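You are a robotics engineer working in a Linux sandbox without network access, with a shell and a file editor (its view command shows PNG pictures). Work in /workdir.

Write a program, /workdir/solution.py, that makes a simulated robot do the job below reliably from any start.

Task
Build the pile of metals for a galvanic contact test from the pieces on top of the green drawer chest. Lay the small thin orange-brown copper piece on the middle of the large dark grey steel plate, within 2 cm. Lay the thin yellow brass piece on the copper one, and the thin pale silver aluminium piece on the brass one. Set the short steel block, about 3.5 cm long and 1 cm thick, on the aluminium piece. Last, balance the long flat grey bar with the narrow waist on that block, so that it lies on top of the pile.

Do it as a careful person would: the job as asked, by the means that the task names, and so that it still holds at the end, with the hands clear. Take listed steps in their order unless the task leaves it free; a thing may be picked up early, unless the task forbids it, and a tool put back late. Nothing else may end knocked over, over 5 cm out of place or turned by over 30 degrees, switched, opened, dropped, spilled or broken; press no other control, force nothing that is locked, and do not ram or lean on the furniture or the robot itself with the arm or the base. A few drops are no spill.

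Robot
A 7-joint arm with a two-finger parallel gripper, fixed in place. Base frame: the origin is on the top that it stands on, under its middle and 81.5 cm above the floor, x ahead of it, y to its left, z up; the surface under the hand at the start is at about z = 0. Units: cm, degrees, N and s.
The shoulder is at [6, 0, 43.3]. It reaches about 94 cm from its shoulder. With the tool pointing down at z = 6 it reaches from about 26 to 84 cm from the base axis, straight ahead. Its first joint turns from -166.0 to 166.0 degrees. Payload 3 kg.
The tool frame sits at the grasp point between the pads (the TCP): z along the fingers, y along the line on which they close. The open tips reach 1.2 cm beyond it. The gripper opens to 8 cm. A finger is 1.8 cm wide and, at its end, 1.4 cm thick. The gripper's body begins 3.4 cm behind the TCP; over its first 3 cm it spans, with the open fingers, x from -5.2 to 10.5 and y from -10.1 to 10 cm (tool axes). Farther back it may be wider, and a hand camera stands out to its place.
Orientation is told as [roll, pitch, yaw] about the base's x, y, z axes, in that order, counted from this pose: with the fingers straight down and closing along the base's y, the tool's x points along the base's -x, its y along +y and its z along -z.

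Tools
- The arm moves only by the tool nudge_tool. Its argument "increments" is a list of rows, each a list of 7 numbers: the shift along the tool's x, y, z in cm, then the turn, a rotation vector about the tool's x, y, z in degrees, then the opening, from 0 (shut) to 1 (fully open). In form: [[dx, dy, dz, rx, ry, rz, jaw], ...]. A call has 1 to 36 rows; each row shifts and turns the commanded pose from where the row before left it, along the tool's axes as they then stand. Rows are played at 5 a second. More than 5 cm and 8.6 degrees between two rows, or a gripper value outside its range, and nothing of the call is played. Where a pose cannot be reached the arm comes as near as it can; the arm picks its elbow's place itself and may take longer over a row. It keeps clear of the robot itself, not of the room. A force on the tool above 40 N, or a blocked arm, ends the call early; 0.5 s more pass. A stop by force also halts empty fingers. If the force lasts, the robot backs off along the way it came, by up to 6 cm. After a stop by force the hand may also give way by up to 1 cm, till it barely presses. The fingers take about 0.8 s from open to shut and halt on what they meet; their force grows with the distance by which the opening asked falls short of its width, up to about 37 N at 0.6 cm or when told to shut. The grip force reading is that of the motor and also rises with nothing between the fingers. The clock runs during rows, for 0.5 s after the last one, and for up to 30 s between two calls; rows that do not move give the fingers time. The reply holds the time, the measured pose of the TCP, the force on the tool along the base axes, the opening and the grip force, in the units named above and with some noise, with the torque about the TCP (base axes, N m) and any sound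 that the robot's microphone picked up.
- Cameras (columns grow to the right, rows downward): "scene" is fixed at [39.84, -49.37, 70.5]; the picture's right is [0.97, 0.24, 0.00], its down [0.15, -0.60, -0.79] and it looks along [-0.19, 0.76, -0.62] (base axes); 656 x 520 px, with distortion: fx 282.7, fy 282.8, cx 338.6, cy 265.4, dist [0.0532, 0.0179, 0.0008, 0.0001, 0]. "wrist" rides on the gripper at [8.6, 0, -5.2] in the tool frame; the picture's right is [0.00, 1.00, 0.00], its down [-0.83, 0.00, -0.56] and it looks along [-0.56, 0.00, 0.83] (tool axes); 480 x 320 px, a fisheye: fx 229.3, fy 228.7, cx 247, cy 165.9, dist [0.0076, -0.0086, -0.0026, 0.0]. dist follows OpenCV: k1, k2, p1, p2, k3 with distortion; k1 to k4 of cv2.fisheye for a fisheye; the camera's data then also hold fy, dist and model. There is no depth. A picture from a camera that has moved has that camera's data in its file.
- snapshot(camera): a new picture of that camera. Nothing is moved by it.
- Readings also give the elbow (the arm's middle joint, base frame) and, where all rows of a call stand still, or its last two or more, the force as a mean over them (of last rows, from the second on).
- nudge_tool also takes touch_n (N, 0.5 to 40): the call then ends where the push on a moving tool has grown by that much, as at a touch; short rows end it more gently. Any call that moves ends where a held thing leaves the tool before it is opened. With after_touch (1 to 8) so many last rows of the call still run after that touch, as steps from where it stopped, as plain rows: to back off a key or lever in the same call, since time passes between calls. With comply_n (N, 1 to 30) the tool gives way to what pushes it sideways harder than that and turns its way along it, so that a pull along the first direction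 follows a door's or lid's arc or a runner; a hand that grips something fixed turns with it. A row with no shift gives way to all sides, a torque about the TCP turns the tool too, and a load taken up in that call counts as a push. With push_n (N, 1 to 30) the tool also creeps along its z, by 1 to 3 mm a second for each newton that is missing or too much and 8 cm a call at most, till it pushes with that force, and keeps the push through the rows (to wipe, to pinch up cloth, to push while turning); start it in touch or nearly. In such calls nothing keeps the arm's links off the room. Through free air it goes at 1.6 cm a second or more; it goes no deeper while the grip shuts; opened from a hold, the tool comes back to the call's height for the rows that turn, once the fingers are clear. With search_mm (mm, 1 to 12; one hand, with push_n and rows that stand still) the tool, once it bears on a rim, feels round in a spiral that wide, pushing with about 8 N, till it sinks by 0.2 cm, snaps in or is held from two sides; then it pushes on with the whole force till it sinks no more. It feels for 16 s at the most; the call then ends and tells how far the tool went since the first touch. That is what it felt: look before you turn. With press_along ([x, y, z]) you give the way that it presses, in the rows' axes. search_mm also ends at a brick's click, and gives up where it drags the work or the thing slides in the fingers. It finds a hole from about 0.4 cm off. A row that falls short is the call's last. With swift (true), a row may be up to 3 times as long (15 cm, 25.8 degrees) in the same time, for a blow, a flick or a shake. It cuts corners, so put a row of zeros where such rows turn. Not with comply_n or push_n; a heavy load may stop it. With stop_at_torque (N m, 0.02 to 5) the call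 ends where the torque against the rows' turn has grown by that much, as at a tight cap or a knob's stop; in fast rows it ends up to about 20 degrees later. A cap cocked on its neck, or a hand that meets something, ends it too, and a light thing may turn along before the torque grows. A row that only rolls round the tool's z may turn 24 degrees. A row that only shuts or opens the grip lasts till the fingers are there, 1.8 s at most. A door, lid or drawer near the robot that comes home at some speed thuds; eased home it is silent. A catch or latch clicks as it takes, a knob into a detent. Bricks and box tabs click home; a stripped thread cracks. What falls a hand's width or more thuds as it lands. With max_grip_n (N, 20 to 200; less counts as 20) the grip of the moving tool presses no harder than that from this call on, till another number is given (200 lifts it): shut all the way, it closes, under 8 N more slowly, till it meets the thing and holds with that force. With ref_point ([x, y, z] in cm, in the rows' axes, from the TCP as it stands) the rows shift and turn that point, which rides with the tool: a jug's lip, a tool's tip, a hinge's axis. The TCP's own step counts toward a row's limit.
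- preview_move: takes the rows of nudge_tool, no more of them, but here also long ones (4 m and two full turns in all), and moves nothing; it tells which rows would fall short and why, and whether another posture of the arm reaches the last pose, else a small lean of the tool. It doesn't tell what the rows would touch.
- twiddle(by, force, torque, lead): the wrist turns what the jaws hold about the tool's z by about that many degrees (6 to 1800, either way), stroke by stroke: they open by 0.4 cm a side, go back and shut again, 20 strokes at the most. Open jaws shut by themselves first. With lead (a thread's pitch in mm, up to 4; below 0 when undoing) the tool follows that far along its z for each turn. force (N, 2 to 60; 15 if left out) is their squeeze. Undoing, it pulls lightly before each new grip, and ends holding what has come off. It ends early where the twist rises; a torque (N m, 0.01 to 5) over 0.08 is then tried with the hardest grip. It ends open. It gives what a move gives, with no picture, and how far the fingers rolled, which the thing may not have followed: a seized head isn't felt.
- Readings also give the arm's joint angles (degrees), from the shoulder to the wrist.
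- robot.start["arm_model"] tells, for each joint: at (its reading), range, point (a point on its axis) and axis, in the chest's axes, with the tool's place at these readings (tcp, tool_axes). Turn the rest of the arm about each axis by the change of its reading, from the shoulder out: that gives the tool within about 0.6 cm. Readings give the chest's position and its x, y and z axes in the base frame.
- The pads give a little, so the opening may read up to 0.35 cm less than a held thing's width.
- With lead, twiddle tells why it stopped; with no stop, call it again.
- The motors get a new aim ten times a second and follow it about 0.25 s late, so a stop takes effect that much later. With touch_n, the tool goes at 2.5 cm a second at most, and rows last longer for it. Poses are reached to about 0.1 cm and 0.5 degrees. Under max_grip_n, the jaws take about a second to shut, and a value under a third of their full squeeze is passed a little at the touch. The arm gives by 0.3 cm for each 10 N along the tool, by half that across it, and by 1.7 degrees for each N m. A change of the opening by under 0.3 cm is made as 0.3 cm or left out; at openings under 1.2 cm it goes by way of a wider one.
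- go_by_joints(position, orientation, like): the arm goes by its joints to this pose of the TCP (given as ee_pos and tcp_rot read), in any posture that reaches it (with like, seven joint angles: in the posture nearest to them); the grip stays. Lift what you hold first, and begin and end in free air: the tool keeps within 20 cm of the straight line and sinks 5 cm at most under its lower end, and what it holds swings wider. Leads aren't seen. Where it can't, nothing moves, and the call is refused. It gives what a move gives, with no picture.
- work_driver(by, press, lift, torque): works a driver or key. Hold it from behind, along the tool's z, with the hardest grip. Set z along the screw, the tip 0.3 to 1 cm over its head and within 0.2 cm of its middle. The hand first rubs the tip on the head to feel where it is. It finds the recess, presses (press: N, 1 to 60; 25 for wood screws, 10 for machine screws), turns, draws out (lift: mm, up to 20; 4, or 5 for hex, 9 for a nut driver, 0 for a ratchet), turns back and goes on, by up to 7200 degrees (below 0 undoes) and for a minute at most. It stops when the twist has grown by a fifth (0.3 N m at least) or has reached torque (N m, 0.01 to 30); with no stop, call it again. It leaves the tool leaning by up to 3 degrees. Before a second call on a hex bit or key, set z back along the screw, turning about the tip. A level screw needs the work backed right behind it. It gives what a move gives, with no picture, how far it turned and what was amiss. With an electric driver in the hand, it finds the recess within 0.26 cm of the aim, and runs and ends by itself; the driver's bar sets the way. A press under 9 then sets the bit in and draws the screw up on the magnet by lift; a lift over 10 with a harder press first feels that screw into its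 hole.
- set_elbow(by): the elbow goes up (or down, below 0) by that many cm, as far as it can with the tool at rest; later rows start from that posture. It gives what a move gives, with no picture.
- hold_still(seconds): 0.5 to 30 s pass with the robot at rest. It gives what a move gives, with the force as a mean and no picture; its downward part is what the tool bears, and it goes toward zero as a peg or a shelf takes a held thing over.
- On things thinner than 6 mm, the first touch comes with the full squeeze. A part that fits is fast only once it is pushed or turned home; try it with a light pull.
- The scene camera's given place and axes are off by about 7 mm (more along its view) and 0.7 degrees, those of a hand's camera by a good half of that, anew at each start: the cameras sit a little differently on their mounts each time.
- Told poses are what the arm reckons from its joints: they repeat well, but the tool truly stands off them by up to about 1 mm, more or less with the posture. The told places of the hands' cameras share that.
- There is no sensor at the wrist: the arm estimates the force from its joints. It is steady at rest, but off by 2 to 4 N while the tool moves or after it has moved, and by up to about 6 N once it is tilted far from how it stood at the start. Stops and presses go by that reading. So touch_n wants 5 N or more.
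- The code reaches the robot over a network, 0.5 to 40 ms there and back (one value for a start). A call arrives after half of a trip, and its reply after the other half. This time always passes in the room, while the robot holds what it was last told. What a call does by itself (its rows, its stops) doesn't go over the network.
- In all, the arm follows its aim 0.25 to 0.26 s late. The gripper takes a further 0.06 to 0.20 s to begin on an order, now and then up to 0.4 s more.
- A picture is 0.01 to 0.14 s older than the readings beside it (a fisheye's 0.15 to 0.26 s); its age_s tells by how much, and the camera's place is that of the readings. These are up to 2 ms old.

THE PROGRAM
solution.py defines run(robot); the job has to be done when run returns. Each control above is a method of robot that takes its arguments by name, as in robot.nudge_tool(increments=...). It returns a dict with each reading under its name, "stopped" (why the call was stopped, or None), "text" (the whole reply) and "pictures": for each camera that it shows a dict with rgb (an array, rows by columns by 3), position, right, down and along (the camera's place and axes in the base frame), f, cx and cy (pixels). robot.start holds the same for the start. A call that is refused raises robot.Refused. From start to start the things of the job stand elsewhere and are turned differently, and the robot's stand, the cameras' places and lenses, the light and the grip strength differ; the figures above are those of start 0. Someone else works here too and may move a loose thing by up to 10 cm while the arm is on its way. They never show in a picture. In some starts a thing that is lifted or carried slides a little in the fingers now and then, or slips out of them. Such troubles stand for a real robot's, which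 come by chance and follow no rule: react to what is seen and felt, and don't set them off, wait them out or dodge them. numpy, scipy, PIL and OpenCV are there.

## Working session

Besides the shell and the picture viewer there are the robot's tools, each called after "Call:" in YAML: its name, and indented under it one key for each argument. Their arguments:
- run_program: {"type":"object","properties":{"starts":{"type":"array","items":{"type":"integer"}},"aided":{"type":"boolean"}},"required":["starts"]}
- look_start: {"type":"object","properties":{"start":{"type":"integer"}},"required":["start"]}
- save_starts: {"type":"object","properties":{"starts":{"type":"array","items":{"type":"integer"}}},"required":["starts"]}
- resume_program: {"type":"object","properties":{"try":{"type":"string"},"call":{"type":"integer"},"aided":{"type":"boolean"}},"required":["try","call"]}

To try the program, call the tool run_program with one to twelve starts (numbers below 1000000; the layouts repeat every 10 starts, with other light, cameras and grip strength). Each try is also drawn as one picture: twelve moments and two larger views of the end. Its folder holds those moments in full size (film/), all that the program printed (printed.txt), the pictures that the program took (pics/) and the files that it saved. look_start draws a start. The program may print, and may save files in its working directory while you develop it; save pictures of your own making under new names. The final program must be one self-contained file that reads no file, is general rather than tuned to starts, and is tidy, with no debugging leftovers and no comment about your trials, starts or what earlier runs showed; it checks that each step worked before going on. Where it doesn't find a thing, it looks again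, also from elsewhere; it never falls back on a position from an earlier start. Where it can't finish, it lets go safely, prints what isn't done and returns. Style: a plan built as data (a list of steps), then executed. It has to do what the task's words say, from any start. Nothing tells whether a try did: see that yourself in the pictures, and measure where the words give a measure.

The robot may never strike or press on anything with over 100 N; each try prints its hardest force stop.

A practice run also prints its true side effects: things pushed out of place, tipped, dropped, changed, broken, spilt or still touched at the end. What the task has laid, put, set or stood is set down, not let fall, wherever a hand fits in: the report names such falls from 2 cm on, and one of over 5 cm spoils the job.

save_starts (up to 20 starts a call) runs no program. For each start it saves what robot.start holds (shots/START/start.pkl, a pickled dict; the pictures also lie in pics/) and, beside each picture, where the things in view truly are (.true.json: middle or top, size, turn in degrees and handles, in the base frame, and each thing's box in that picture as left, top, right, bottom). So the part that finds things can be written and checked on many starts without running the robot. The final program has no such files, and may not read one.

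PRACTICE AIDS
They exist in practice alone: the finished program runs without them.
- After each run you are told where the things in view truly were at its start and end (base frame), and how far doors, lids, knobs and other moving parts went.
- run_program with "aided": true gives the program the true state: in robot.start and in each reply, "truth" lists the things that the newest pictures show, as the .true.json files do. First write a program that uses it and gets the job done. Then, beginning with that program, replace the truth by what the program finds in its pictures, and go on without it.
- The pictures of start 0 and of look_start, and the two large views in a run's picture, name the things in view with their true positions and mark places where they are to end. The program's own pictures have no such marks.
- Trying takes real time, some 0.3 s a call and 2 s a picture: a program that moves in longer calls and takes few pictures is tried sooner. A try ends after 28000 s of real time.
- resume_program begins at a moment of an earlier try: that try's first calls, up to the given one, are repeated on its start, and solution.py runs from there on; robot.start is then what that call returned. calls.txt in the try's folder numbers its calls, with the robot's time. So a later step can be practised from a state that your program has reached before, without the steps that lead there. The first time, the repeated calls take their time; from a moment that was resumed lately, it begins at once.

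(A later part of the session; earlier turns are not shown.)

```bash
cd /workdir/dev; ls; cat build.sh; cat p1_model.py
```

```text
__pycache__
a.py
build.sh
ev.sh
fake.py
geo.py
hook.py
lab.py
lg.sh
m1.py
motion0.py
off.py
p1_model.py
p2_vision.py
p3_motion.py
p4_job.py
stage.py
t1.py
t2.py
t3.py
t4.py
t5.py
v1.py
v2.py
v3.py
v4.py
v5.py
#!/bin/bash
# build.sh      -> final solution.py ;  build.sh dev -> with logging hook appended
cd /workdir/dev
cat p1_model.py p2_vision.py p3_motion.py p4_job.py > /workdir/solution.py
[ "$1" = dev ] && cat hook.py >> /workdir/solution.py
python -m py_compile /workdir/solution.py && wc -l /workdir/solution.py
"""Build the pile of metals for a galvanic contact test.

The program surveys the top of the drawer chest with the wrist camera, finds the pieces by
their outlines and then works through PLAN.  Each step is checked by touch, by the width of
the grip and by a picture, and is done again where the check fails.

Lengths are in cm and angles in degrees, in the robot's base frame unless said otherwise.
A pose of the hand is (x, y, z, yaw, tilt): yaw turns it about the vertical, and tilt leans
it about the line on which the fingers close, raising the wrist camera when above zero.
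"""
import itertools
from collections import Counter
from contextlib import suppress
from dataclasses import dataclass, replace

import cv2
import numpy as np
from scipy.optimize import least_squares
from scipy.spatial.transform import Rotation


# ---------------------------------------------------------------- the things and the plan

@dataclass(frozen=True)
class Kind:
    """A flat thing; width is that at its middle, and ends = (length, width) of wider ends."""
    name: str
    length: float
    width: float
    thick: float
    colour: str = "grey"
    ends: tuple = ()

    @property
    def end_width(self):
        return self.ends[1] if self.ends else self.width

    def sides(self):
        """The straight stretches of the outline, anticlockwise, each as (from, to) in x + iy."""
        a, b, d = self.length / 2, self.width / 2, self.end_width / 2
        if not self.ends:
            half = [(a - b * 1j, a + b * 1j), (a + b * 1j, -a + b * 1j)]
        else:
            c = a - self.ends[0]
            waist = c - 3 * (d - b)
            half = [(c - d * 1j, a - d * 1j), (a - d * 1j, a + d * 1j), (a + d * 1j, c + d * 1j),
                    (waist + b * 1j, -waist + b * 1j)]
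        return half + [(-p, -q) for p, q in half]


@dataclass(frozen=True)
class Thing:
    """Where a thing lies: its middle as x + iy, its turn and the height of its underside there.

    A thing that leans on another has a slope: its rise per cm along x + i that along y.
    """
    kind: Kind
    place: complex
    yaw: float
    z: float = 0.0
    slope: complex = 0j

    @property
    def sag(self):
        """How far its lowest corner lies under z."""
        slope = self.slope * turn(-self.yaw)
        return (abs(slope.real) * self.kind.length + abs(slope.imag) * self.kind.end_width) / 2

    @property
    def top(self):
        return self.z + self.kind.thick + self.sag

    def face(self, points):
        """Places and heights on the upper face, for points given as along + i across."""
        flat = points * turn(self.yaw)
        rise = (flat * np.conj(self.slope)).real
        return self.place + flat - rise * self.slope / 2, self.z + self.kind.thick + rise

    def box(self):
        """(middle, half sizes, yaw) of the upright box that holds the thing."""
        kind = self.kind
        return ((self.place.real, self.place.imag, self.z + kind.thick / 2),
                (kind.length / 2, kind.end_width / 2, kind.thick / 2 + self.sag), self.yaw)

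    def beside(self, places):
        """How far places lie beside the thing, seen from above."""
        return box_distance(spots(places, self.z), self.box())


@dataclass(frozen=True)
class Step:
    """Put piece on the middle of onto, no farther from that middle than within."""
    piece: Kind
    onto: Kind
    within: float


PLATE = Kind("steel plate", 14.0, 10.0, 0.8)
COPPER = Kind("copper piece", 5.0, 2.5, 0.3, colour="orange")
BRASS = Kind("brass piece", 5.0, 2.5, 0.3, colour="yellow")
ALUMINIUM = Kind("aluminium piece", 5.0, 2.5, 0.3)
BLOCK = Kind("steel block", 3.5, 1.4, 1.0)
BAR = Kind("flat bar", 15.0, 1.25, 0.4, ends=(2.8, 2.2))
TAPE = Kind("tape measure", 7.2, 3.4, 6.7, colour="blue")

PLAN = [
    Step(COPPER, onto=PLATE, within=1.2),
    Step(BRASS, onto=COPPER, within=0.6),
    Step(ALUMINIUM, onto=BRASS, within=0.6),
    Step(BLOCK, onto=ALUMINIUM, within=0.6),
    Step(BAR, onto=BLOCK, within=0.7),
]


class Setback(Exception):
    """Something did not go as planned; the step may be tried again."""


# ---------------------------------------------------------------- geometry

DOWN = np.diag([-1.0, 1.0, -1.0])               # the tool's axes with the fingers straight down
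SHOULDER = np.array([6.0, 0.0, 43.3])
UPPER_ARM, FOREARM, FOREARM_BEND = 32.7, 39.3, np.radians(12.1)
WRIST_BACK, WRIST_ASIDE = 20.7, 8.8             # from the TCP to the wrist's middle
ARM_BALLS = [(0, 0), (0, 7.6), (11, 7.3), (19, 3.5), (27, 0), (38, 0)]      # (up the forearm, left)
ARM_RADII = np.array([5.5, 5.2, 3.8, 5.2, 6.5, 11.0])
STAND = ((-2.7, 4.35, 8.3), (17.3, 17.05, 1.7), 0.0)     # the slab that carries the arm
ROBOT_FOOT = ((1.5, 0.0, 17.0), (11.5, 9.0, 7.0), 0.0)
PEDESTAL_RADIUS = 11.5
COLUMN_RADIUS = 8.0
TIP_AHEAD, TIP_HALF_WIDTH = 1.25, 0.9           # the fingertips, from the TCP
FULL_OPENING = 8.0
WALL_MARGIN = 2.3                               # the wall's rail and posts stand out from it
LENS = np.array([8.6, 0.0, -5.2])               # the wrist camera, in the tool's frame
LENS_AXES = np.array([[0, 1, 0], [-0.83, 0, -0.56], [-0.56, 0, 0.83]])


def turn(angle):
    """The unit complex number for an angle."""
    return np.exp(1j * np.radians(angle))


def heading(angle):
    return np.array([np.cos(np.radians(angle)), np.sin(np.radians(angle))])


def bearing(place):
    """The direction of a place, x + iy, from the shoulder."""
    return np.degrees(np.angle(place - SHOULDER[0]))


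def wrap(angle, period=360.0):
    return (angle + period / 2) % period - period / 2


def spots(flat, z):
    """Points in space from places given as x + iy and heights."""
    return np.stack(np.broadcast_arrays(flat.real, flat.imag, z), axis=-1)


def tool_axes(poses):
    return Rotation.from_euler("ZY", np.asarray(poses)[..., 3:5], degrees=True).as_matrix() @ DOWN


def tip_drop(tilt):
    """How far the lowest corner of the fingertips lies under the TCP."""
    return TIP_AHEAD * np.cos(np.radians(tilt)) + TIP_HALF_WIDTH * abs(np.sin(np.radians(tilt)))


def box_distance(points, box, rounding=0.0):
    """Signed distance of points from an upright box."""
    middle, half, yaw = box
    flat = (points[..., 0] - middle[0] + 1j * (points[..., 1] - middle[1])) * turn(-yaw)
    outside = [abs(along) - size + rounding
               for along, size in zip((flat.real, flat.imag, points[..., 2] - middle[2]), half)]
    deepest = np.maximum(np.maximum(outside[0], outside[1]), outside[2])
    return np.sqrt(sum(np.maximum(o, 0) ** 2 for o in outside)) + np.minimum(deepest, 0) - rounding


def box_balls(low, high, radius):
    """Balls (x, y, z, radius) that line a box from inside."""
    axes = [np.linspace(a + radius, b - radius, 1 + int(np.ceil((b - a) / (2 * radius) - 1.001)))
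            for a, b in zip(low, high)]
    return np.array([(*p, radius) for p in itertools.product(*axes)
                     if any(c in (axis[0], axis[-1]) for c, axis in zip(p, axes))])


def thing_balls(box, radius, inflate=False):
    """Balls that line an upright box; inflate thickens a box that is too thin for them."""
    middle, half, yaw = box
    half = np.maximum(half, radius * inflate)
    balls = box_balls(-half, half, radius)
    flat = (balls[:, 0] + 1j * balls[:, 1]) * turn(yaw)
    return np.c_[spots(flat, balls[:, 2]) + middle, balls[:, 3]]


FINGER = np.vstack([box_balls((-0.9, 0.0, -0.8), (0.9, 1.45, TIP_AHEAD), 0.35),
                    box_balls((-1.05, 0.6, -3.4), (1.05, 2.65, -0.8), 0.55)])
HAND = np.vstack([
    box_balls((-2.1, -10.2, -6.0), (2.1, 10.2, -3.4), 0.8),
    box_balls((-2.9, -10.3, -11.0), (2.9, 10.3, -6.0), 1.3),
    box_balls((-5.2, -1.5, -7.9), (-2.5, 1.5, -4.4), 0.6),
    [(x, 0, -9.1 + 0.42 * (x - 3), 0.6) for x in (3, 4, 5, 6, 7)],
    [(9.1, y, -6.3, 1.7) for y in (-0.5, 0.5)],
    [(x, -6.8, -13.0, 2.4) for x in (-1, 1)],
    [(0, 0, -13.5, 4.4), (0, 0, -17.5, 4.6), (0, 0, -21.5, 5.0), (0, 0, -25.5, 5.0)]])
BASE_BALLS = np.vstack([thing_balls(STAND, 1.7), thing_balls(ROBOT_FOOT, 4.0)])


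def carried_along(thing, before, after):
    """Where a thing lies once what carries it has gone from before to after."""
    change = wrap(after.yaw - before.yaw, 180)
    return replace(thing, place=after.place + (thing.place - before.place) * turn(change),
                   yaw=thing.yaw + change, slope=thing.slope * turn(change))


def finger_balls(opening):
    """The balls of both fingers, in the tool's frame."""
    left = FINGER + (0, opening / 2, 0, 0)
    return np.vstack([left, left * (1, -1, 1, 1)])


def placed(balls, poses):
    """Middles of balls given in the tool's frame, for each pose: poses x balls x 3."""
    poses = np.atleast_2d(poses)
    return poses[:, None, :3] + balls[:, :3] @ tool_axes(poses).transpose(0, 2, 1)


def plain_roll(poses):
    """The reading of the last joint where the wrist lies straight towards the shoulder."""
    axes = tool_axes(poses)
    outward = ((poses[:, :3] - WRIST_BACK * axes[:, :, 2] - SHOULDER) * (1, 1, 0))[:, None] @ axes
    roughly = bearing(poses[:, 0] + 1j * poses[:, 1]) - poses[:, 3]
    return roughly + wrap(np.degrees(np.arctan2(outward[:, 0, 1], -outward[:, 0, 0])) - roughly)


def arm_shape(poses, swivel):
    """The arm for each pose, with its wrist swung round the tool's axis by swivel.

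    Returns the middles of balls along it, whose radii are ARM_RADII, and how much room the
    joints have left, scaled to compare with cm.
    """
    axes, roll = tool_axes(poses), plain_roll(poses) + swivel
    along = axes[:, :, 2]
    out = turn(roll).imag[:, None] * axes[:, :, 1] - turn(roll).real[:, None] * axes[:, :, 0]
    left = np.cross(out, along)
    wrist = poses[:, :3] - WRIST_BACK * along - WRIST_ASIDE * out
    reach = np.linalg.norm(wrist - SHOULDER, axis=1)
    ahead, below = (((wrist - SHOULDER) * axis).sum(1) for axis in (out, along))
    cosine = (reach ** 2 + FOREARM ** 2 - UPPER_ARM ** 2) / (2 * reach * FOREARM)
    cosine = np.cos(np.arccos(np.clip(cosine, -1, 1)) + FOREARM_BEND) * reach / np.hypot(ahead, below)
    hinge = np.arctan2(ahead, below) - np.arccos(np.clip(cosine, -1, 1))
    forearm = np.sin(hinge)[:, None] * out + np.cos(hinge)[:, None] * along
    middles = np.stack([wrist - back * forearm + aside * left for back, aside in ARM_BALLS], axis=1)
    return middles, np.min([3 * (reach - 21.6), 71.5 - reach, 50 * (0.99 - cosine),
                            (np.degrees(hinge) + 34) / 2, (roll + 200) / 5, (110 - roll) / 5], axis=0)


@dataclass(frozen=True)
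class Top:
    """The top of the chest, in axes turned by yaw: it ends at far and spans right to left.

    wall is the place, across the top, of the wall behind its left or its right edge.
    """
    yaw: float
    far: float
    right: float
    left: float
    wall: float = np.inf

    def local(self, points):
        return (points[..., 0] + 1j * points[..., 1]) * turn(-self.yaw)

    def inside(self, points):
        """How far points lie inside the top's edges."""
        flat = self.local(points)
        return np.min([self.far - flat.real, self.left - flat.imag, flat.imag - self.right], axis=0)

    def before_wall(self, points):
        """How far points lie before the wall."""
        return np.sign(self.wall) * (self.wall - self.local(points).imag)
```

```bash
cd /workdir/dev; cat p2_vision.py
```

```text
# ---------------------------------------------------------------- seeing

CERTAIN = 0.5           # the score from which an outline counts as found in the survey,
LIKELY = 0.36           # and that from which it does so in a close look


class View:
    """A picture with its camera.  Balls given as blocked mark what hides the top in it."""

    def __init__(self, camera, blocked, mount=None):
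        self.camera, self.blocked = camera, blocked
        self.log = np.log(camera["rgb"].astype(np.float32) + 10)
        self.remount(mount)

    def placing(self, mount):
        """The camera's place and axes, corrected by mount: a shift and a turn in its own axes."""
        axes = np.array([self.camera[name] for name in ("right", "down", "along")]).T
        return (self.camera["position"] + axes @ mount[:3],
                axes @ Rotation.from_rotvec(mount[3:], degrees=True).as_matrix())

    def remount(self, mount):
        """Adopt a correction of the camera's mount; None while it is not known."""
        self.position, self.axes = self.placing(np.zeros(6) if mount is None else mount)
        height, width = self.log.shape[:2]
        free = np.zeros((height, width), np.uint8)
        if self.camera["model"] == "fisheye":
            cv2.circle(free, (width // 2, height // 2), int(0.485 * width), 1, -1)
        else:
            free[:] = 1
        slack = 0.7 if mount is None else 0.15
        ranges = np.linalg.norm(self.blocked[:, :3] - self.position, axis=1)
        for ball, distance, pixel in zip(self.blocked, ranges, self.project(self.blocked[:, :3])):
            if distance > 4 and pixel[0] > -999:
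                radius = 1.25 * self.camera["f"] * (ball[3] + slack) / distance
                cv2.circle(free, tuple(pixel.astype(int).tolist()), int(radius), 0, -1)
        self.free = free

    def project(self, points, mount=None):
        """The pixels of points; far outside the picture for points beside or behind the lens."""
        camera, k = self.camera, self.camera["dist"]
        position, axes = (self.position, self.axes) if mount is None else self.placing(mount)
        x, y, z = np.moveaxis((points - position) @ axes, -1, 0)
        aside = np.hypot(x, y) + 1e-9
        angle = np.arctan2(aside, z)
        if camera["model"] == "fisheye":
            scale = angle * np.polyval([*k[3::-1], 1], angle ** 2) / aside
            u, v = x * scale, y * scale
        else:
            x, y = x / np.maximum(z, 0.1), y / np.maximum(z, 0.1)
            square = x * x + y * y
            scale = np.polyval([k[4], k[1], k[0], 1], square)
            u = x * scale + 2 * k[2] * x * y + k[3] * (square + 2 * x * x)
            v = y * scale + 2 * k[3] * x * y + k[2] * (square + 2 * y * y)
        pixels = np.stack([camera["f"] * u + camera["cx"], camera["fy"] * v + camera["cy"]], -1)
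        pixels[angle > 1.2] = -9999
        return pixels

    def sample(self, points, image=None):
        """The picture's values at a grid of points, and which of these points it shows."""
        pixels = self.project(points).astype(np.float32)
        values = cv2.remap(self.log if image is None else image, pixels, None, cv2.INTER_LINEAR,
                           borderMode=cv2.BORDER_REPLICATE)
        return values, cv2.remap(self.free, pixels, None, cv2.INTER_NEAREST) > 0

    def edges(self, grid, z):
        """The edges seen on a level grid, and where it is seen.

        Each edge is a complex number: its size tells how clear the edge is, from 0 to 1, and
        its angle is twice that of the edge's normal, so that dark on light equals light on dark.
        """
        cell = abs(grid[0, 1] - grid[0, 0])
        values, seen = self.sample(spots(grid, z))
        if seen.mean() < 0.02:
            return np.zeros(grid.shape, np.complex64), np.zeros(grid.shape, bool)
        pixel = np.linalg.norm(spots(grid[seen][::17], z) - self.position, axis=1).mean()
        blur = max(1.0, 1.1 * pixel / self.camera["f"] / cell)
        values = cv2.GaussianBlur(values, (0, 0), blur)
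        slope = cv2.Sobel(values, -1, 1, 0) + 1j * cv2.Sobel(values, -1, 0, 1)
        slope *= (grid[0, 1] - grid[0, 0]) / cell
        power = (abs(slope) ** 2).mean(-1).astype(np.float32)
        near = np.ones((2 * round(1.5 * blur) + 1,) * 2, np.uint8)
        clear = (slope ** 2).mean(-1) / (cv2.dilate(power, near) + 8 * np.median(power[seen]))
        seen = cv2.erode(seen.astype(np.uint8), near) > 0
        return (clear * seen).astype(np.complex64), seen

    def tint(self, thing):
        """The thing's colour against what lies around it: log red, green, blue; or None."""
        square = level_grid(0j, 1, 1, 0.25)
        face = 0.4 * (square.real * thing.kind.length + 1j * square.imag * thing.kind.width)
        own, own_seen = self.sample(spots(*thing.face(face)))
        around, around_seen = self.sample(spots(thing.place + 6 * square, 0.0))
        if own_seen.mean() < 0.3 or around_seen.mean() < 0.2:
            return None
        return np.median(own[own_seen], axis=0) - np.median(around[around_seen], axis=0)


def steps(reach, cell):
    """Numbers from -reach to reach, a cell apart."""
    return np.arange(-round(reach / cell), round(reach / cell) + 1) * cell


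def level_grid(middle, half_length, half_width, cell, yaw=0.0):
    """A grid of places, as x + iy, round a middle."""
    return middle + (steps(half_length, cell) + 1j * steps(half_width, cell)[:, None]) * turn(yaw)


def grid_round(thing, reach):
    return level_grid(thing.place, thing.kind.length / 2 + reach, thing.kind.end_width / 2 + reach,
                      0.15, thing.yaw)


def top_grid(top, cell):
    middle = (top.far + 5) / 2 + 1j * (top.left + top.right) / 2
    return level_grid(middle * turn(top.yaw), (top.far - 5) / 2 + 4,
                      (top.left - top.right) / 2 + 4, cell, top.yaw)


def outline(kind, spacing):
    """Points along a kind's outline, their outward normals, and the side that each is on."""
    points, normals, sides = [], [], []
    for side, (start, end) in enumerate(kind.sides()):
        count = int(np.clip(abs(end - start) / spacing, 4, 24))
        points.append(start + (end - start) * (np.arange(count) + 1) / (count + 1))
        normals += [(end - start) / abs(end - start) / 1j] * count
        sides += [side] * count
    return np.concatenate(points), np.array(normals), np.array(sides)


def colour_of(thing, views):
    """Whether the thing looks orange, yellow or grey; None where no view shows it."""
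    tints = [tint for tint in (view.tint(thing) for view in views) if tint is not None]
    if not tints:
        return None
    red, green, blue = np.array(tints).T
    if np.median(red - blue) < 0.3:
        return "grey"
    return "orange" if np.median((red - green) / np.maximum(red - blue, 0.1)) > 0.34 else "yellow"


class Outline:
    """Measures how well a kind's outline matches the edges that some views show near a guess."""
    CELL = 0.06

    def __init__(self, guess, views, reach):
        kind = guess.kind
        self.guess, self.level = guess, guess.z + kind.thick
        self.points, self.normals, sides = outline(kind, 0.2)
        self.by_side = np.eye(sides.max() + 1, dtype=np.float32)[sides]
        reach += 1 + kind.thick + guess.sag
        self.grid = level_grid(guess.place, kind.length / 2 + reach,
                               kind.end_width / 2 + reach + kind.length / 8, self.CELL, guess.yaw)
        self.layers = []
        for view in views:
            clear, seen = view.edges(self.grid, self.level)
            edges = np.dstack([clear.real, clear.imag, seen])
            lens, height = complex(*view.position[:2]), view.position[2] - self.level
            outside = (((lens - guess.place) * turn(-guess.yaw) - self.points) / self.normals).real
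            foot_shows = outside * kind.thick / (height + kind.thick) > 0.3
            for depth, weights in ((0.0, np.ones(len(sides))), (kind.thick, 0.5 * foot_shows)):
                if weights.any() and seen.any():
                    self.layers.append((edges, lens, height, depth, weights.astype(np.float32)))

    def changed(self, along, across, twist, rise=0.0, slope_along=0.0, slope_across=0.0):
        """The guess with some changes along its own axes, which may be columns of numbers."""
        guess, axes = self.guess, turn(self.guess.yaw)
        return Thing(guess.kind, guess.place + (along + 1j * across) * axes, guess.yaw + twist,
                     guess.z + rise, guess.slope + (slope_along + 1j * slope_across) * axes)

    def scores(self, trials):
        """The match, from 0 to 1, for each row of changes to the guess."""
        things = self.changed(*trials.T[..., None])
        places, heights = things.face(self.points)
        to_cells = turn(-self.guess.yaw) / self.CELL
        cells = ((places - self.guess.place) * to_cells).astype(np.complex64)
        rises = (heights - self.level).astype(np.float32)
        doubled = ((self.normals * turn(things.yaw)) ** 2).astype(np.complex64)
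        middle = complex(self.grid.shape[1] // 2, self.grid.shape[0] // 2)
        match, weight = np.zeros((2, *cells.shape), np.float32)
        for edges, lens, height, depth, weights in self.layers:
            lens = complex((lens - self.guess.place) * to_cells)
            at = middle + lens + (cells - lens) / (1 - (rises - depth) / float(height))
            real, imaginary, seen = cv2.split(cv2.remap(edges, np.dstack([at.real, at.imag]), None,
                                                        cv2.INTER_LINEAR))
            match += (real * doubled.real + imaginary * doubled.imag) * weights
            weight += seen * weights
        match, weight, counts = match @ self.by_side, weight @ self.by_side, self.by_side.sum(0)
        shown = np.minimum(weight / counts, 1)
        sides = np.maximum(match / (weight + 1e-3), 0) + 0.02
        return ((np.sqrt(sides) * shown).sum(1) / np.maximum(shown.sum(1), 0.7 * len(counts))) ** 2


def fit(guess, views, reach=(0.6, 0.6), twist=6.0):
    """The best match within reach (along, across) and twist of a guess: (thing, score)."""
    matcher = Outline(guess, views, max(reach))
    best, spans = np.zeros(3), np.array([*reach, twist])
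    cells = np.array([0.14, 0.14, min(4.0, 24 / guess.kind.length)])
    for _ in range(3):
        trials = best + np.array(list(itertools.product(*map(steps, spans, cells))))
        scores = np.concatenate([matcher.scores(trials[first:first + 4000])
                                 for first in range(0, len(trials), 4000)])
        best, spans, cells = trials[scores.argmax()], cells, cells / 3
    return matcher.changed(*best), float(scores.max())


def fit_leaning(guess, views):
    """The best match near a guess for a thing at any height and slope: (thing, score)."""
    matcher = Outline(guess, views, 2.5)
    random = np.random.default_rng(0)
    slopes = np.array([0.15, 0.15 if guess.kind.width > 2 else 0.05])
    trials = random.normal(0, (0.4, 0.4, 4.0, 0.5, *slopes), (3000, 6))
    for _ in range(10):
        scores = matcher.scores(trials)
        best = trials[np.argsort(0.002 * np.square(trials[:, 4:] / slopes).sum(1) - scores)[:100]]
        trials = np.vstack([best, random.multivariate_normal(best.mean(0), 2 * np.cov(best.T), 1200)])
    return matcher.changed(*best[0]), float(matcher.scores(best[:1])[0])


def proposals(kind, views, grid, z, allowed, count):
    """The places on a grid where a kind's outline fits best, lying at height z."""
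    cell = abs(grid[0, 1] - grid[0, 0])
    grid_yaw = np.degrees(np.angle(grid[0, 1] - grid[0, 0]))
    maps = [view.edges(grid, z + kind.thick) for view in views]
    clear = sum(edges for edges, _ in maps) / (sum(seen for _, seen in maps) + 0.5)
    clear = cv2.GaussianBlur(np.dstack([clear.real, clear.imag]).astype(np.float32), (0, 0),
                             0.1 / cell)
    points, normals, sides = outline(kind, 0.3)
    pad = int(np.ceil(abs(points).max() / cell)) + 1
    real, imaginary = (np.pad(clear[..., part], pad) for part in (0, 1))
    rows, columns = grid.shape
    best, best_yaw = np.zeros(grid.shape, np.float32), np.zeros(grid.shape)
    for yaw in np.arange(0, 180, min(7.5, 45 / kind.length)):
        cells = points * turn(yaw) / cell + pad * (1 + 1j)
        score = 0
        for side in range(sides.max() + 1):
            doubled = (normals[sides == side][0] * turn(yaw + grid_yaw)) ** 2
            facing = real * float(doubled.real) + imaginary * float(doubled.imag)
            stretch = [facing[round(c.imag):, round(c.real):][:rows, :columns]
                       for c in cells[sides == side]]
            score = score + np.sqrt(np.maximum(sum(stretch) / len(stretch), 0))
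        best_yaw[score > best] = yaw + grid_yaw
        best = np.maximum(best, score)
    best *= allowed
    found = []
    while len(found) < count and best.max() > 0:
        at = np.unravel_index(best.argmax(), best.shape)
        found.append(Thing(kind, grid[at], best_yaw[at], z))
        best[abs(grid - grid[at]) < 1.5] = 0
    return found


def level_guesses(kind, views, top, supports):
    """Where a kind of thing may lie flat: on the top, and then on each of the supports."""
    grid = top_grid(top, 0.15)
    allowed = top.inside(spots(grid, 0.0)) > -1
    for support in supports:
        allowed &= support.beside(grid) > 0
    yield from proposals(kind, views, grid, 0.0, allowed, 6)
    for support in supports:
        grid = grid_round(support, kind.length / 2 + 1)
        yield from proposals(kind, views, grid, support.top, support.beside(grid) < 0.3, 2)


def leaning_guesses(kind, views, support):
    """Where a kind of thing may lean on a support or on what lies there, by each view alone."""
    grid = grid_round(support, kind.length + 1)
    allowed = support.beside(grid) < kind.length / 2
    guesses = [guess for view in views
               for guess in proposals(kind, [view], grid, support.top, allowed, 2)]
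    return guesses


def search(kind, views, top, supports, hints=()):
    """Matches of the right colour, as (thing, score), the best first."""
    matches = []
    for guess in itertools.chain(hints, level_guesses(kind, views, top, supports)):
        thing, score = fit(guess, views)
        if colour_of(thing, views) == kind.colour:
            matches.append((thing, score))
            if score > CERTAIN + 0.1 and guess in hints:
                break
    return sorted(matches, key=lambda match: -match[1])


def find_top(views, towards):
    """The dark, plain, level rectangle that reaches out from the robot, roughly towards an angle."""
    grid = level_grid(0j, 110, 110, 0.5)
    votes = np.zeros(grid.shape, np.float32)
    for view in views:
        smooth = cv2.GaussianBlur(view.log, (0, 0), 1.2)
        grey = smooth.mean(-1)
        grain = cv2.blur(abs(grey - cv2.GaussianBlur(grey, (0, 0), 3)), (7, 7))
        looks = np.dstack([grey, grain, smooth[..., 1] - smooth[..., 0]])
        values, seen = view.sample(spots(grid, 0.0), looks)
        grey, grain, green = np.moveaxis(values, -1, 0)
        near = seen & (abs(grid) < 70) & ((grid * turn(-towards)).real > 10)
        if near.sum() < 100:
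            continue
        plain = grain < max(0.022, 2.5 * np.percentile(grain[near], 10))
        sample = near & plain & (grey <= np.percentile(grey[near & plain], 50))
        neutral = abs(green - np.median(green[sample])) < 0.09
        dark = grey < np.median(grey[sample]) + 0.42
        votes += seen * np.where(plain & neutral & dark, 1, -1)
    votes = np.clip(votes, -1, 1)

    def best_at(yaw):
        strip = level_grid(55 * turn(yaw), 45, 60, 0.5, yaw) / 0.5 + 220 * (1 + 1j)
        sums = cv2.remap(votes, strip.real.astype(np.float32), strip.imag.astype(np.float32),
                         cv2.INTER_LINEAR).cumsum(1)
        left, right = sums[120:].cumsum(0), sums[119::-1].cumsum(0)
        far = (left.max(0) + right.max(0)).argmax()
        return (left[:, far].max() + right[:, far].max(),
                Top(yaw, 10.25 + far / 2, -0.75 - right[:, far].argmax() / 2,
                    0.25 + left[:, far].argmax() / 2))

    yaw = max(np.arange(towards - 75, towards + 76, 2.5), key=lambda angle: best_at(angle)[0])
    return max((best_at(yaw + change) for change in np.arange(-2.5, 2.6, 0.25)),
               key=lambda result: result[0])[1]


def find_wall(views, top):
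    """The top with its wall: the upright plane behind a long edge on which the views agree."""
    along, heights = np.arange(15, top.far, 0.2), np.arange(3.0, 20.0, 2.0)[:, None]

    def agreement(across, change):
        line = (along.mean() + 1j * across + (along - along.mean()) * turn(change)) * turn(top.yaw)
        joints = []
        for view in views:
            values, seen = view.sample(spots(line, heights))
            grey = values.mean(-1)
            fine = cv2.blur(grey, (3, 1)) - cv2.blur(grey, (15, 1))
            joints.append(np.clip(fine, -0.15, 0.15) * seen)
        power = np.square(joints).sum()
        return (np.square(sum(joints)).sum() - power) / (power + 1)

    behind = np.arange(-1, 14, 0.3)
    across = max([*top.left + behind, *top.right - behind], key=lambda a: agreement(a, 0))
    across, change = max(itertools.product(across + np.arange(-0.9, 1, 0.15), np.arange(-3, 3.1, 0.5)),
                         key=lambda plane: agreement(*plane))
    if agreement(across, change) < 0.4:
        return None
    shift = along.mean() * np.radians(change)
    return Top(top.yaw + change, top.far, top.right - shift, top.left - shift, across - shift)


def find_mount(views, top):
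    """The correction of the wrist camera's mount that makes the views agree, or None.

    The small bright pieces serve as landmarks.
    """
    grid = top_grid(top, 0.2)
    on_top = top.inside(spots(grid, 0.0)) > -3
    marks, sightings = [], []
    for view in views:
        for guess in proposals(COPPER, [view], grid, 0.0, on_top, 4):
            thing, score = fit(guess, [view], reach=(0.3, 0.3), twist=5)
            if score > 0.55:
                marks += [thing] * all(abs(mark.place - thing.place) > 3 for mark in marks)
                number = np.argmin([abs(mark.place - thing.place) for mark in marks])
                sightings.append((number, view, view.project(spots(thing.place, [thing.top]))[0]))
    if len(sightings) < len(marks) + 5:
        return None

    def misses(unknowns):
        mount, shifts = unknowns[:6], unknowns[6::2] + 1j * unknowns[7::2]
        pixels = [view.project(spots(marks[n].place + shifts[n], [marks[n].top]), mount)[0] - seen
                  for n, view, seen in sightings]
        return np.concatenate([*pixels, 0.6 * mount, 0.01 * unknowns[6:]])

    return least_squares(misses, np.zeros(6 + 2 * len(marks)), loss="soft_l1", f_scale=0.4).x[:6]


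def find_tape(views, top):
    """The tape measure, by the blue disc on each of its upright faces; or None."""
    grid = top_grid(top, 0.5)
    blues = []
    for view in views:
        smooth = cv2.GaussianBlur(view.log, (0, 0), 1.0)
        blue = smooth[..., 2] - smooth[..., 0]
        blues.append(np.clip((blue - np.median(blue[view.free > 0]) - 0.2) / 0.2, 0, 1))
    votes = sum(cv2.blur(np.multiply(*view.sample(spots(grid, TAPE.thick / 2), blue)), (9, 9)) ** 0.5
                for view, blue in zip(views, blues))
    votes = np.nan_to_num(votes) * (top.inside(spots(grid, 0.0)) > 0)
    ring = turn(np.arange(0, 360, 22.5))
    disc = np.concatenate([2.3 * ring, 3.2 * ring[ring.imag < 0.8]])
    wanted = np.where(abs(disc) < 2.7, 1.0, -1.0)
    middle, yaw, score = grid.ravel()[votes.argmax()], 0.0, 0.0
    for reach, cell, twist, angle_cell in ((3.0, 0.5, 90, 10), (0.6, 0.15, 10, 2.5)):
        middles, yaws = (a.ravel() for a in np.meshgrid(
            level_grid(middle, reach, reach, cell), yaw + steps(twist, angle_cell)))
        scores = np.zeros(len(yaws))
        for view, blue in zip(views, blues):
            side = np.sign(((complex(*view.position[:2]) - middles) * turn(-yaws)).imag)
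            flat = middles[:, None] + (disc.real + 1.6j * side[:, None]) * turn(yaws)[:, None]
            scores += np.multiply(*view.sample(spots(flat, 3.3 + disc.imag), blue)) @ wanted / len(ring)
        middle, yaw, score = middles[scores.argmax()], yaws[scores.argmax()], scores.max()
    return Thing(TAPE, middle, yaw) if score > 0.6 else None
```

```bash
cd /workdir/dev; cat p3_motion.py
```

```text
# ---------------------------------------------------------------- finding a way

POSE_SCALE = np.array([1, 1, 1, 0.2, 0.3])      # makes turns comparable with shifts
UP = np.array([0.0, 0.0, 1.0, 0.0, 0.0])
SWIVELS = np.arange(0, 51, 10)                  # by which the forearm may be swung off the wall
SWIVEL_DRIFT = 10                               # how far it may swing by itself in a short move
NO_LOAD = np.zeros((0, 4))


def distance(poses, other):
    return np.linalg.norm((poses - other) * POSE_SCALE, axis=-1)


def at_height(pose, z):
    return pose + (z - pose[2]) * UP


def hand_pose(place, z, yaw, tilt=0.0):
    """A pose at x + iy, with the yaw counted the way round that the wrist can turn."""
    easiest = bearing(place) + 45
    return np.array([place.real, place.imag, z, easiest + wrap(yaw - easiest), tilt])


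@dataclass(frozen=True)
class Hold:
    """How the hand stands to a piece.

    It is turned by angle against the piece and leans by tilt.  The piece's middle lies at offset
    (ahead + i left) from the TCP, its underside lies lower by height, and it measures span
    between the fingers.  An awkward hold is only good for bringing the piece out into the open.
    """
    angle: float
    tilt: float
    offset: complex
    height: float
    span: float
    opening: float
    awkward: bool

    def pose(self, piece):
        yaw = piece.yaw + self.angle
        pads = (np.array([0.5j, -0.5j]) * self.span - self.offset) * turn(self.angle)
        places, heights = piece.face(pads)
        floor = max(heights.min() - piece.kind.thick, piece.z - piece.sag, 0.0)
        return hand_pose(places.mean(), floor + self.height, yaw, self.tilt)

    def piece(self, kind, pose):
        place = complex(*pose[:2]) + self.offset * turn(pose[3])
        return Thing(kind, place, pose[3] - self.angle, pose[2] - self.height)

    def load(self, kind):
        """The balls of the held piece, in the tool's frame."""
        pose = np.array([0, 0, 0, 0, self.tilt])
        balls = thing_balls(self.piece(kind, pose).box(), 0.3, inflate=True)
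        return np.c_[balls[:, :3] @ tool_axes(pose), balls[:, 3]]


def holds_for(kind):
    """All the ways to take a kind of piece, as (cost, hold), the plainest first."""
    holds = []
    for angle, skew, tilt, shift, play in itertools.product(
            (0, 180, 90, 270), (0, 15, -15, 25, -25, 35, -35, 42, -42),
            (0, 8, -8, 16, -16, 30, 40, 48), (0, 1, -1, 2, -2), (1.0, 0.5)):
        lengthwise, by_its_end = angle % 180 != 0, abs(shift) == 2
        span, run = (kind.length, kind.width) if lengthwise else (
            kind.end_width if by_its_end else kind.width, kind.length)
        span = span * turn(skew).real + min(run, 5.0) * abs(turn(skew).imag)
        if span + 2 * play <= FULL_OPENING and not (by_its_end and skew):
            along = shift * (0.21 * run if by_its_end else min(run / 4, 1.2))
            lowest_corner = TIP_AHEAD * turn(tilt).imag - np.sign(tilt) * 0.5 * turn(tilt).real
            awkward = bool(skew) or abs(tilt) > 25 or by_its_end
            hold = Hold(angle + skew, tilt, along * turn(-skew) - lowest_corner, tip_drop(tilt),
                        span, span + 2 * play, awkward)
            holds.append((4 * lengthwise + 0.5 * abs(skew) + 0.7 * abs(tilt) + 5 * abs(shift)
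                          + 8 * (1 - play) + 30 * awkward, hold))
    return sorted(holds, key=lambda option: option[0])


class Room:
    """What the hand, with its opening and its load, has to keep clear of."""

    def __init__(self, top, things, opening, load=NO_LOAD):
        self.top, self.things = top, things
        self.balls = np.vstack([load, finger_balls(opening), HAND])
        self.boxes = [(STAND, 0.55), (ROBOT_FOOT, 1.5)] + [
            (thing.box(), 0.8 if thing.kind == TAPE else 0.2) for thing in things]

    def forearm_gaps(self, poses, swivels):
        """The room to spare between the arm and the wall: poses x swivels."""
        drifted = np.add.outer(swivels, (-SWIVEL_DRIFT, SWIVEL_DRIFT)).ravel()
        middles, _ = arm_shape(poses.repeat(len(drifted), 0), np.tile(drifted, len(poses)))
        gaps = self.top.before_wall(middles) - ARM_RADII - WALL_MARGIN
        return gaps.reshape(len(poses), len(swivels), -1).min(2)

    def gaps(self, poses):
        """For each pose, the room to spare from each obstacle and limit; below 0 is too little."""
        poses, swivels = np.atleast_2d(poses), np.sign(self.top.wall) * SWIVELS
        off_wall = np.minimum(self.forearm_gaps(poses, swivels), 1.0)
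        arm, joint_room = arm_shape(poses, swivels[off_wall.argmax(1)])
        points = np.concatenate([placed(self.balls, poses), arm[:, :3]], axis=1)
        radii = np.concatenate([self.balls[:, 3], ARM_RADII[:3]])
        places, heights = points[..., 0] + 1j * points[..., 1], points[..., 2]
        gaps = [box_distance(points, box) - margin for box, margin in self.boxes] + [
            self.top.before_wall(points) - WALL_MARGIN, abs(places - SHOULDER[0]) - COLUMN_RADIUS,
            np.maximum(abs(places) - PEDESTAL_RADIUS, heights - STAND[0][2])]
        over_top = (heights - radii)[:, len(self.balls) - len(HAND):].min(1) - 0.6
        return np.column_stack([(gap - radii).min(1) for gap in gaps]
                               + [over_top, off_wall.max(1), joint_room])

    def gap(self, *poses):
        """The least room to spare on straight ways through some poses."""
        return min(self.gaps(np.linspace(start, end, int(distance(start, end) / 0.5) + 1, False)).min()
                   for start, end in zip(poses, poses[1:] + poses[-1:]))

    def route(self, start, goal, headroom):
        """Poses that lead from start to goal, no more than headroom above the higher of them."""
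        ends, top = np.array([start, goal]), self.top
        low = [10, top.right + 5, *(ends.min(0)[2:] - (0, 60, 0))]
        high = [top.far - 5, top.left - 5, *(ends.max(0)[2:] + (headroom, 60, 0))]
        for spare, widening in ((0.6, 0.15), (0.0, 0.0)):
            corridor = Corridor(self, ends, spare, widening)
            random = np.random.default_rng(0)
            trees, aim = [[[start]], [[goal]]], goal
            for _ in range(250):
                paths = []
                for tree in trees:
                    path = min(tree, key=lambda branch: distance(branch[-1], aim))
                    aim = corridor.advance(path[-1], aim)
                    paths.append(path + [aim])
                    tree += [paths[-1]] * bool(distance(path[-1], aim) > 0)
                if distance(paths[0][-1], paths[1][-1]) == 0:
                    path = paths[0] + paths[1][-2::-1]
                    return corridor.shortened(path if path[0] is start else path[::-1])
                trees.reverse()
                aim = random.uniform(low, high)
                aim[:2] = spots(complex(*aim[:2]) * turn(top.yaw), 0.0)[:2]
                aim += (trees[0][0][0] - aim) * random.choice([0, 0.5, 0.8])
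        raise Setback("there is no free way for the hand")

    def way_in(self, pose):
        """The roomiest way down to a pose: from above, aslant or nearly level; (gap, poses)."""
        ways = [(pose + (*(back * heading(pose[3])), rise, 0, 0), pose + 0.45 * UP, pose)
                for back, rise in ((0, 3.0), (3.0, 3.0), (4.0, 1.2), (5.0, 0.5))]
        return max(((self.gap(*way), way) for way in ways), key=lambda option: min(option[0], 0.2))

    def lookouts(self, thing, near):
        """Free poses from which the wrist camera shows a thing well, the best and nearest first."""
        heights = thing.top + thing.kind.length / 4 + np.array([6.0, 10.0])
        poses = np.array([hand_pose(thing.place - (ahead + 1j * aside) * turn(near[3] + change), z,
                                    near[3] + change)
                          for change in (0, 20, -20, 45, -45, 90, -90, 135, -135, 180)
                          for ahead in (-3, 0, 4, 9) for aside in (0, 5, -5, 8, -8) for z in heights])
        poses = poses[self.gaps(poses).min(1) > 0.5]
        points = spots(*thing.face(outline(thing.kind, 5.0)[0]))
        tall = np.vstack([BASE_BALLS] + [thing_balls(other.box(), 1.7) for other in self.things
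                                         if other.kind == TAPE])
        costs = []
        for pose in poses:
            in_tool = (points - pose[:3]) @ tool_axes(pose)
            right, down, along = ((in_tool - LENS) @ LENS_AXES.T).T
            shown = ((abs(right) < 1.1 * along) & (abs(down) < 0.7 * along)
                     & in_sight(LENS, in_tool, self.balls)
                     & in_sight(pose[:3] + tool_axes(pose) @ LENS, points, tall))
            costs.append(distance(pose, at_height(near, heights[0])) + 80 * (1 - shown.mean()))
        return poses[np.argsort(costs)]


class Corridor:
    """The free part of a room between two ends, which may themselves be tight.

    The gaps have to widen with the distance from the ends, till there is so much to spare.
    """

    def __init__(self, room, ends, spare, widening):
        self.room, self.ends, self.spare, self.widening = room, ends, spare, widening
        self.end_gaps = room.gaps(ends) - 0.08

    def advance(self, start, end):
        """How far the hand gets on the straight way from start to end."""
        poses = np.linspace(start, end, int(distance(start, end) / 0.5) + 2)
        for first in range(1, len(poses), 16):
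            some = poses[first:first + 16]
            least = self.end_gaps + self.widening * distance(some[:, None], self.ends)[..., None]
            too_near = (self.room.gaps(some) < np.minimum(least.min(1), self.spare)).any(1)
            if too_near.any():
                return poses[max(first + too_near.argmax() - 2, 0)]
        return end

    def shortened(self, path):
        """The turning points of a path with its corners cut, without its start."""
        ahead = [pose for start, end in zip(path, path[1:])
                 for pose in np.linspace(start, end, int(distance(start, end) / 5) + 2)[1:]]
        route = path[:1]
        while ahead:
            last = next((n for n in range(len(ahead) - 1, 0, -1)
                         if self.advance(route[-1], ahead[n]) is ahead[n]), 0)
            route.append(ahead[last])
            ahead = ahead[last + 1:]
        return route[1:]


def in_sight(lens, points, balls):
    """Which points no ball hides from a lens."""
    balls = balls[np.linalg.norm(balls[:, :3] - lens, axis=1) > 4]
    rays, middles = points - lens, balls[:, :3] - lens
    share = np.clip(rays @ middles.T / (rays ** 2).sum(1, keepdims=True), 0, 1)
    misses = np.linalg.norm(share[..., None] * rays[:, None] - middles, axis=-1)
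    return (misses > 1.25 * balls[:, 3] + 0.3).all(1)


# ---------------------------------------------------------------- moving

class Arm:
    """Moves the hand along straight lines between poses."""

    def __init__(self, robot):
        self.robot, self.reading = robot, robot.start
        self.opening = FULL_OPENING

    @property
    def attitude(self):
        return Rotation.from_euler("xyz", self.reading["tcp_rot"], degrees=True)

    @property
    def pose(self):
        x, y, z = self.reading["ee_pos"]
        return hand_pose(x + 1j * y, z, *self.attitude.as_euler("ZYX", degrees=True)[:2])

    @property
    def width(self):
        return self.reading["width"]

    @property
    def swivel(self):
        return self.reading["joint angles"][6] - plain_roll(self.pose[None])[0]

    def rows(self, goal, pace):
        """The rows that lead to a goal, none of them longer than pace."""
        change = goal - self.pose
        longest = max(np.linalg.norm(change[:3]), np.linalg.norm(change[3:]) / min(3 * pace + 1, 7.5) * pace)
        poses = np.linspace(self.pose, goal, int(longest / pace) + 2)
        axes = tool_axes(poses)
        axes[0] = self.attitude.as_matrix() @ DOWN
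        shifts = np.einsum("nij,ni->nj", axes[:-1], np.diff(poses[:, :3], axis=0))
        turns = Rotation.from_matrix(axes[:-1].transpose(0, 2, 1) @ axes[1:]).as_rotvec(degrees=True)
        return np.c_[shifts, turns, np.full(len(shifts), self.opening / FULL_OPENING)].tolist()

    def play(self, rows, **limits):
        """Play rows; returns why they were stopped, if they were."""
        for first in range(0, len(rows), 36):
            self.reading = self.robot.nudge_tool(increments=rows[first:first + 36], **limits)
            if self.reading["stopped"]:
                break
        return self.reading["stopped"]

    def move(self, goal, pace):
        stopped = self.play(self.rows(goal, pace))
        if stopped:
            raise Setback(stopped)
        if distance(self.pose, goal) > 0.7:
            raise Setback("the arm did not get to where it was sent")

    def touch_down(self, expected, lowest):
        """Sink gently till the hand touches, no lower than lowest; tells whether it touched.

        A touch well above the expected height is tried again, as the force reading is noisy.
        """
        touched = False
        for _ in range(3):
            before = self.pose
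            touched = bool(self.play(self.rows(before + (lowest - before[2]) * UP, 0.1), touch_n=6))
            if not touched or self.pose[2] < expected + 0.15 or before[2] - self.pose[2] < 0.05:
                break
        return touched

    def set_opening(self, opening):
        self.opening = opening
        self.play([[0, 0, 0, 0, 0, 0, opening / FULL_OPENING]] * 2)

    def by_joints(self, position, orientation, joints):
        self.reading = self.robot.go_by_joints(position=list(map(float, position)),
                                               orientation=list(map(float, orientation)),
                                               like=list(map(float, joints)))
        if self.reading["stopped"]:
            raise Setback(self.reading["stopped"])

    def straighten(self, pose):
        """Go to an upright pose in free air, with the elbow straight above the arm."""
        towards = bearing(complex(*pose[:2]))
        self.by_joints(pose[:3], (0, 0, wrap(pose[3])), (towards, 16, 0, 131, 0, 35, towards - pose[3]))

    def swing(self, angle):
        """Swing the forearm round the tool's axis, by up to an angle, with the tool at rest."""
        self.by_joints(self.reading["ee_pos"], self.reading["tcp_rot"],
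                       np.add(self.reading["joint angles"], (0, 0, 0, 0, -angle, 0, angle)))

    def picture(self):
        self.reading = self.robot.hold_still(seconds=0.5)
        return self.robot.snapshot(camera="wrist")["pictures"]["wrist"]
```

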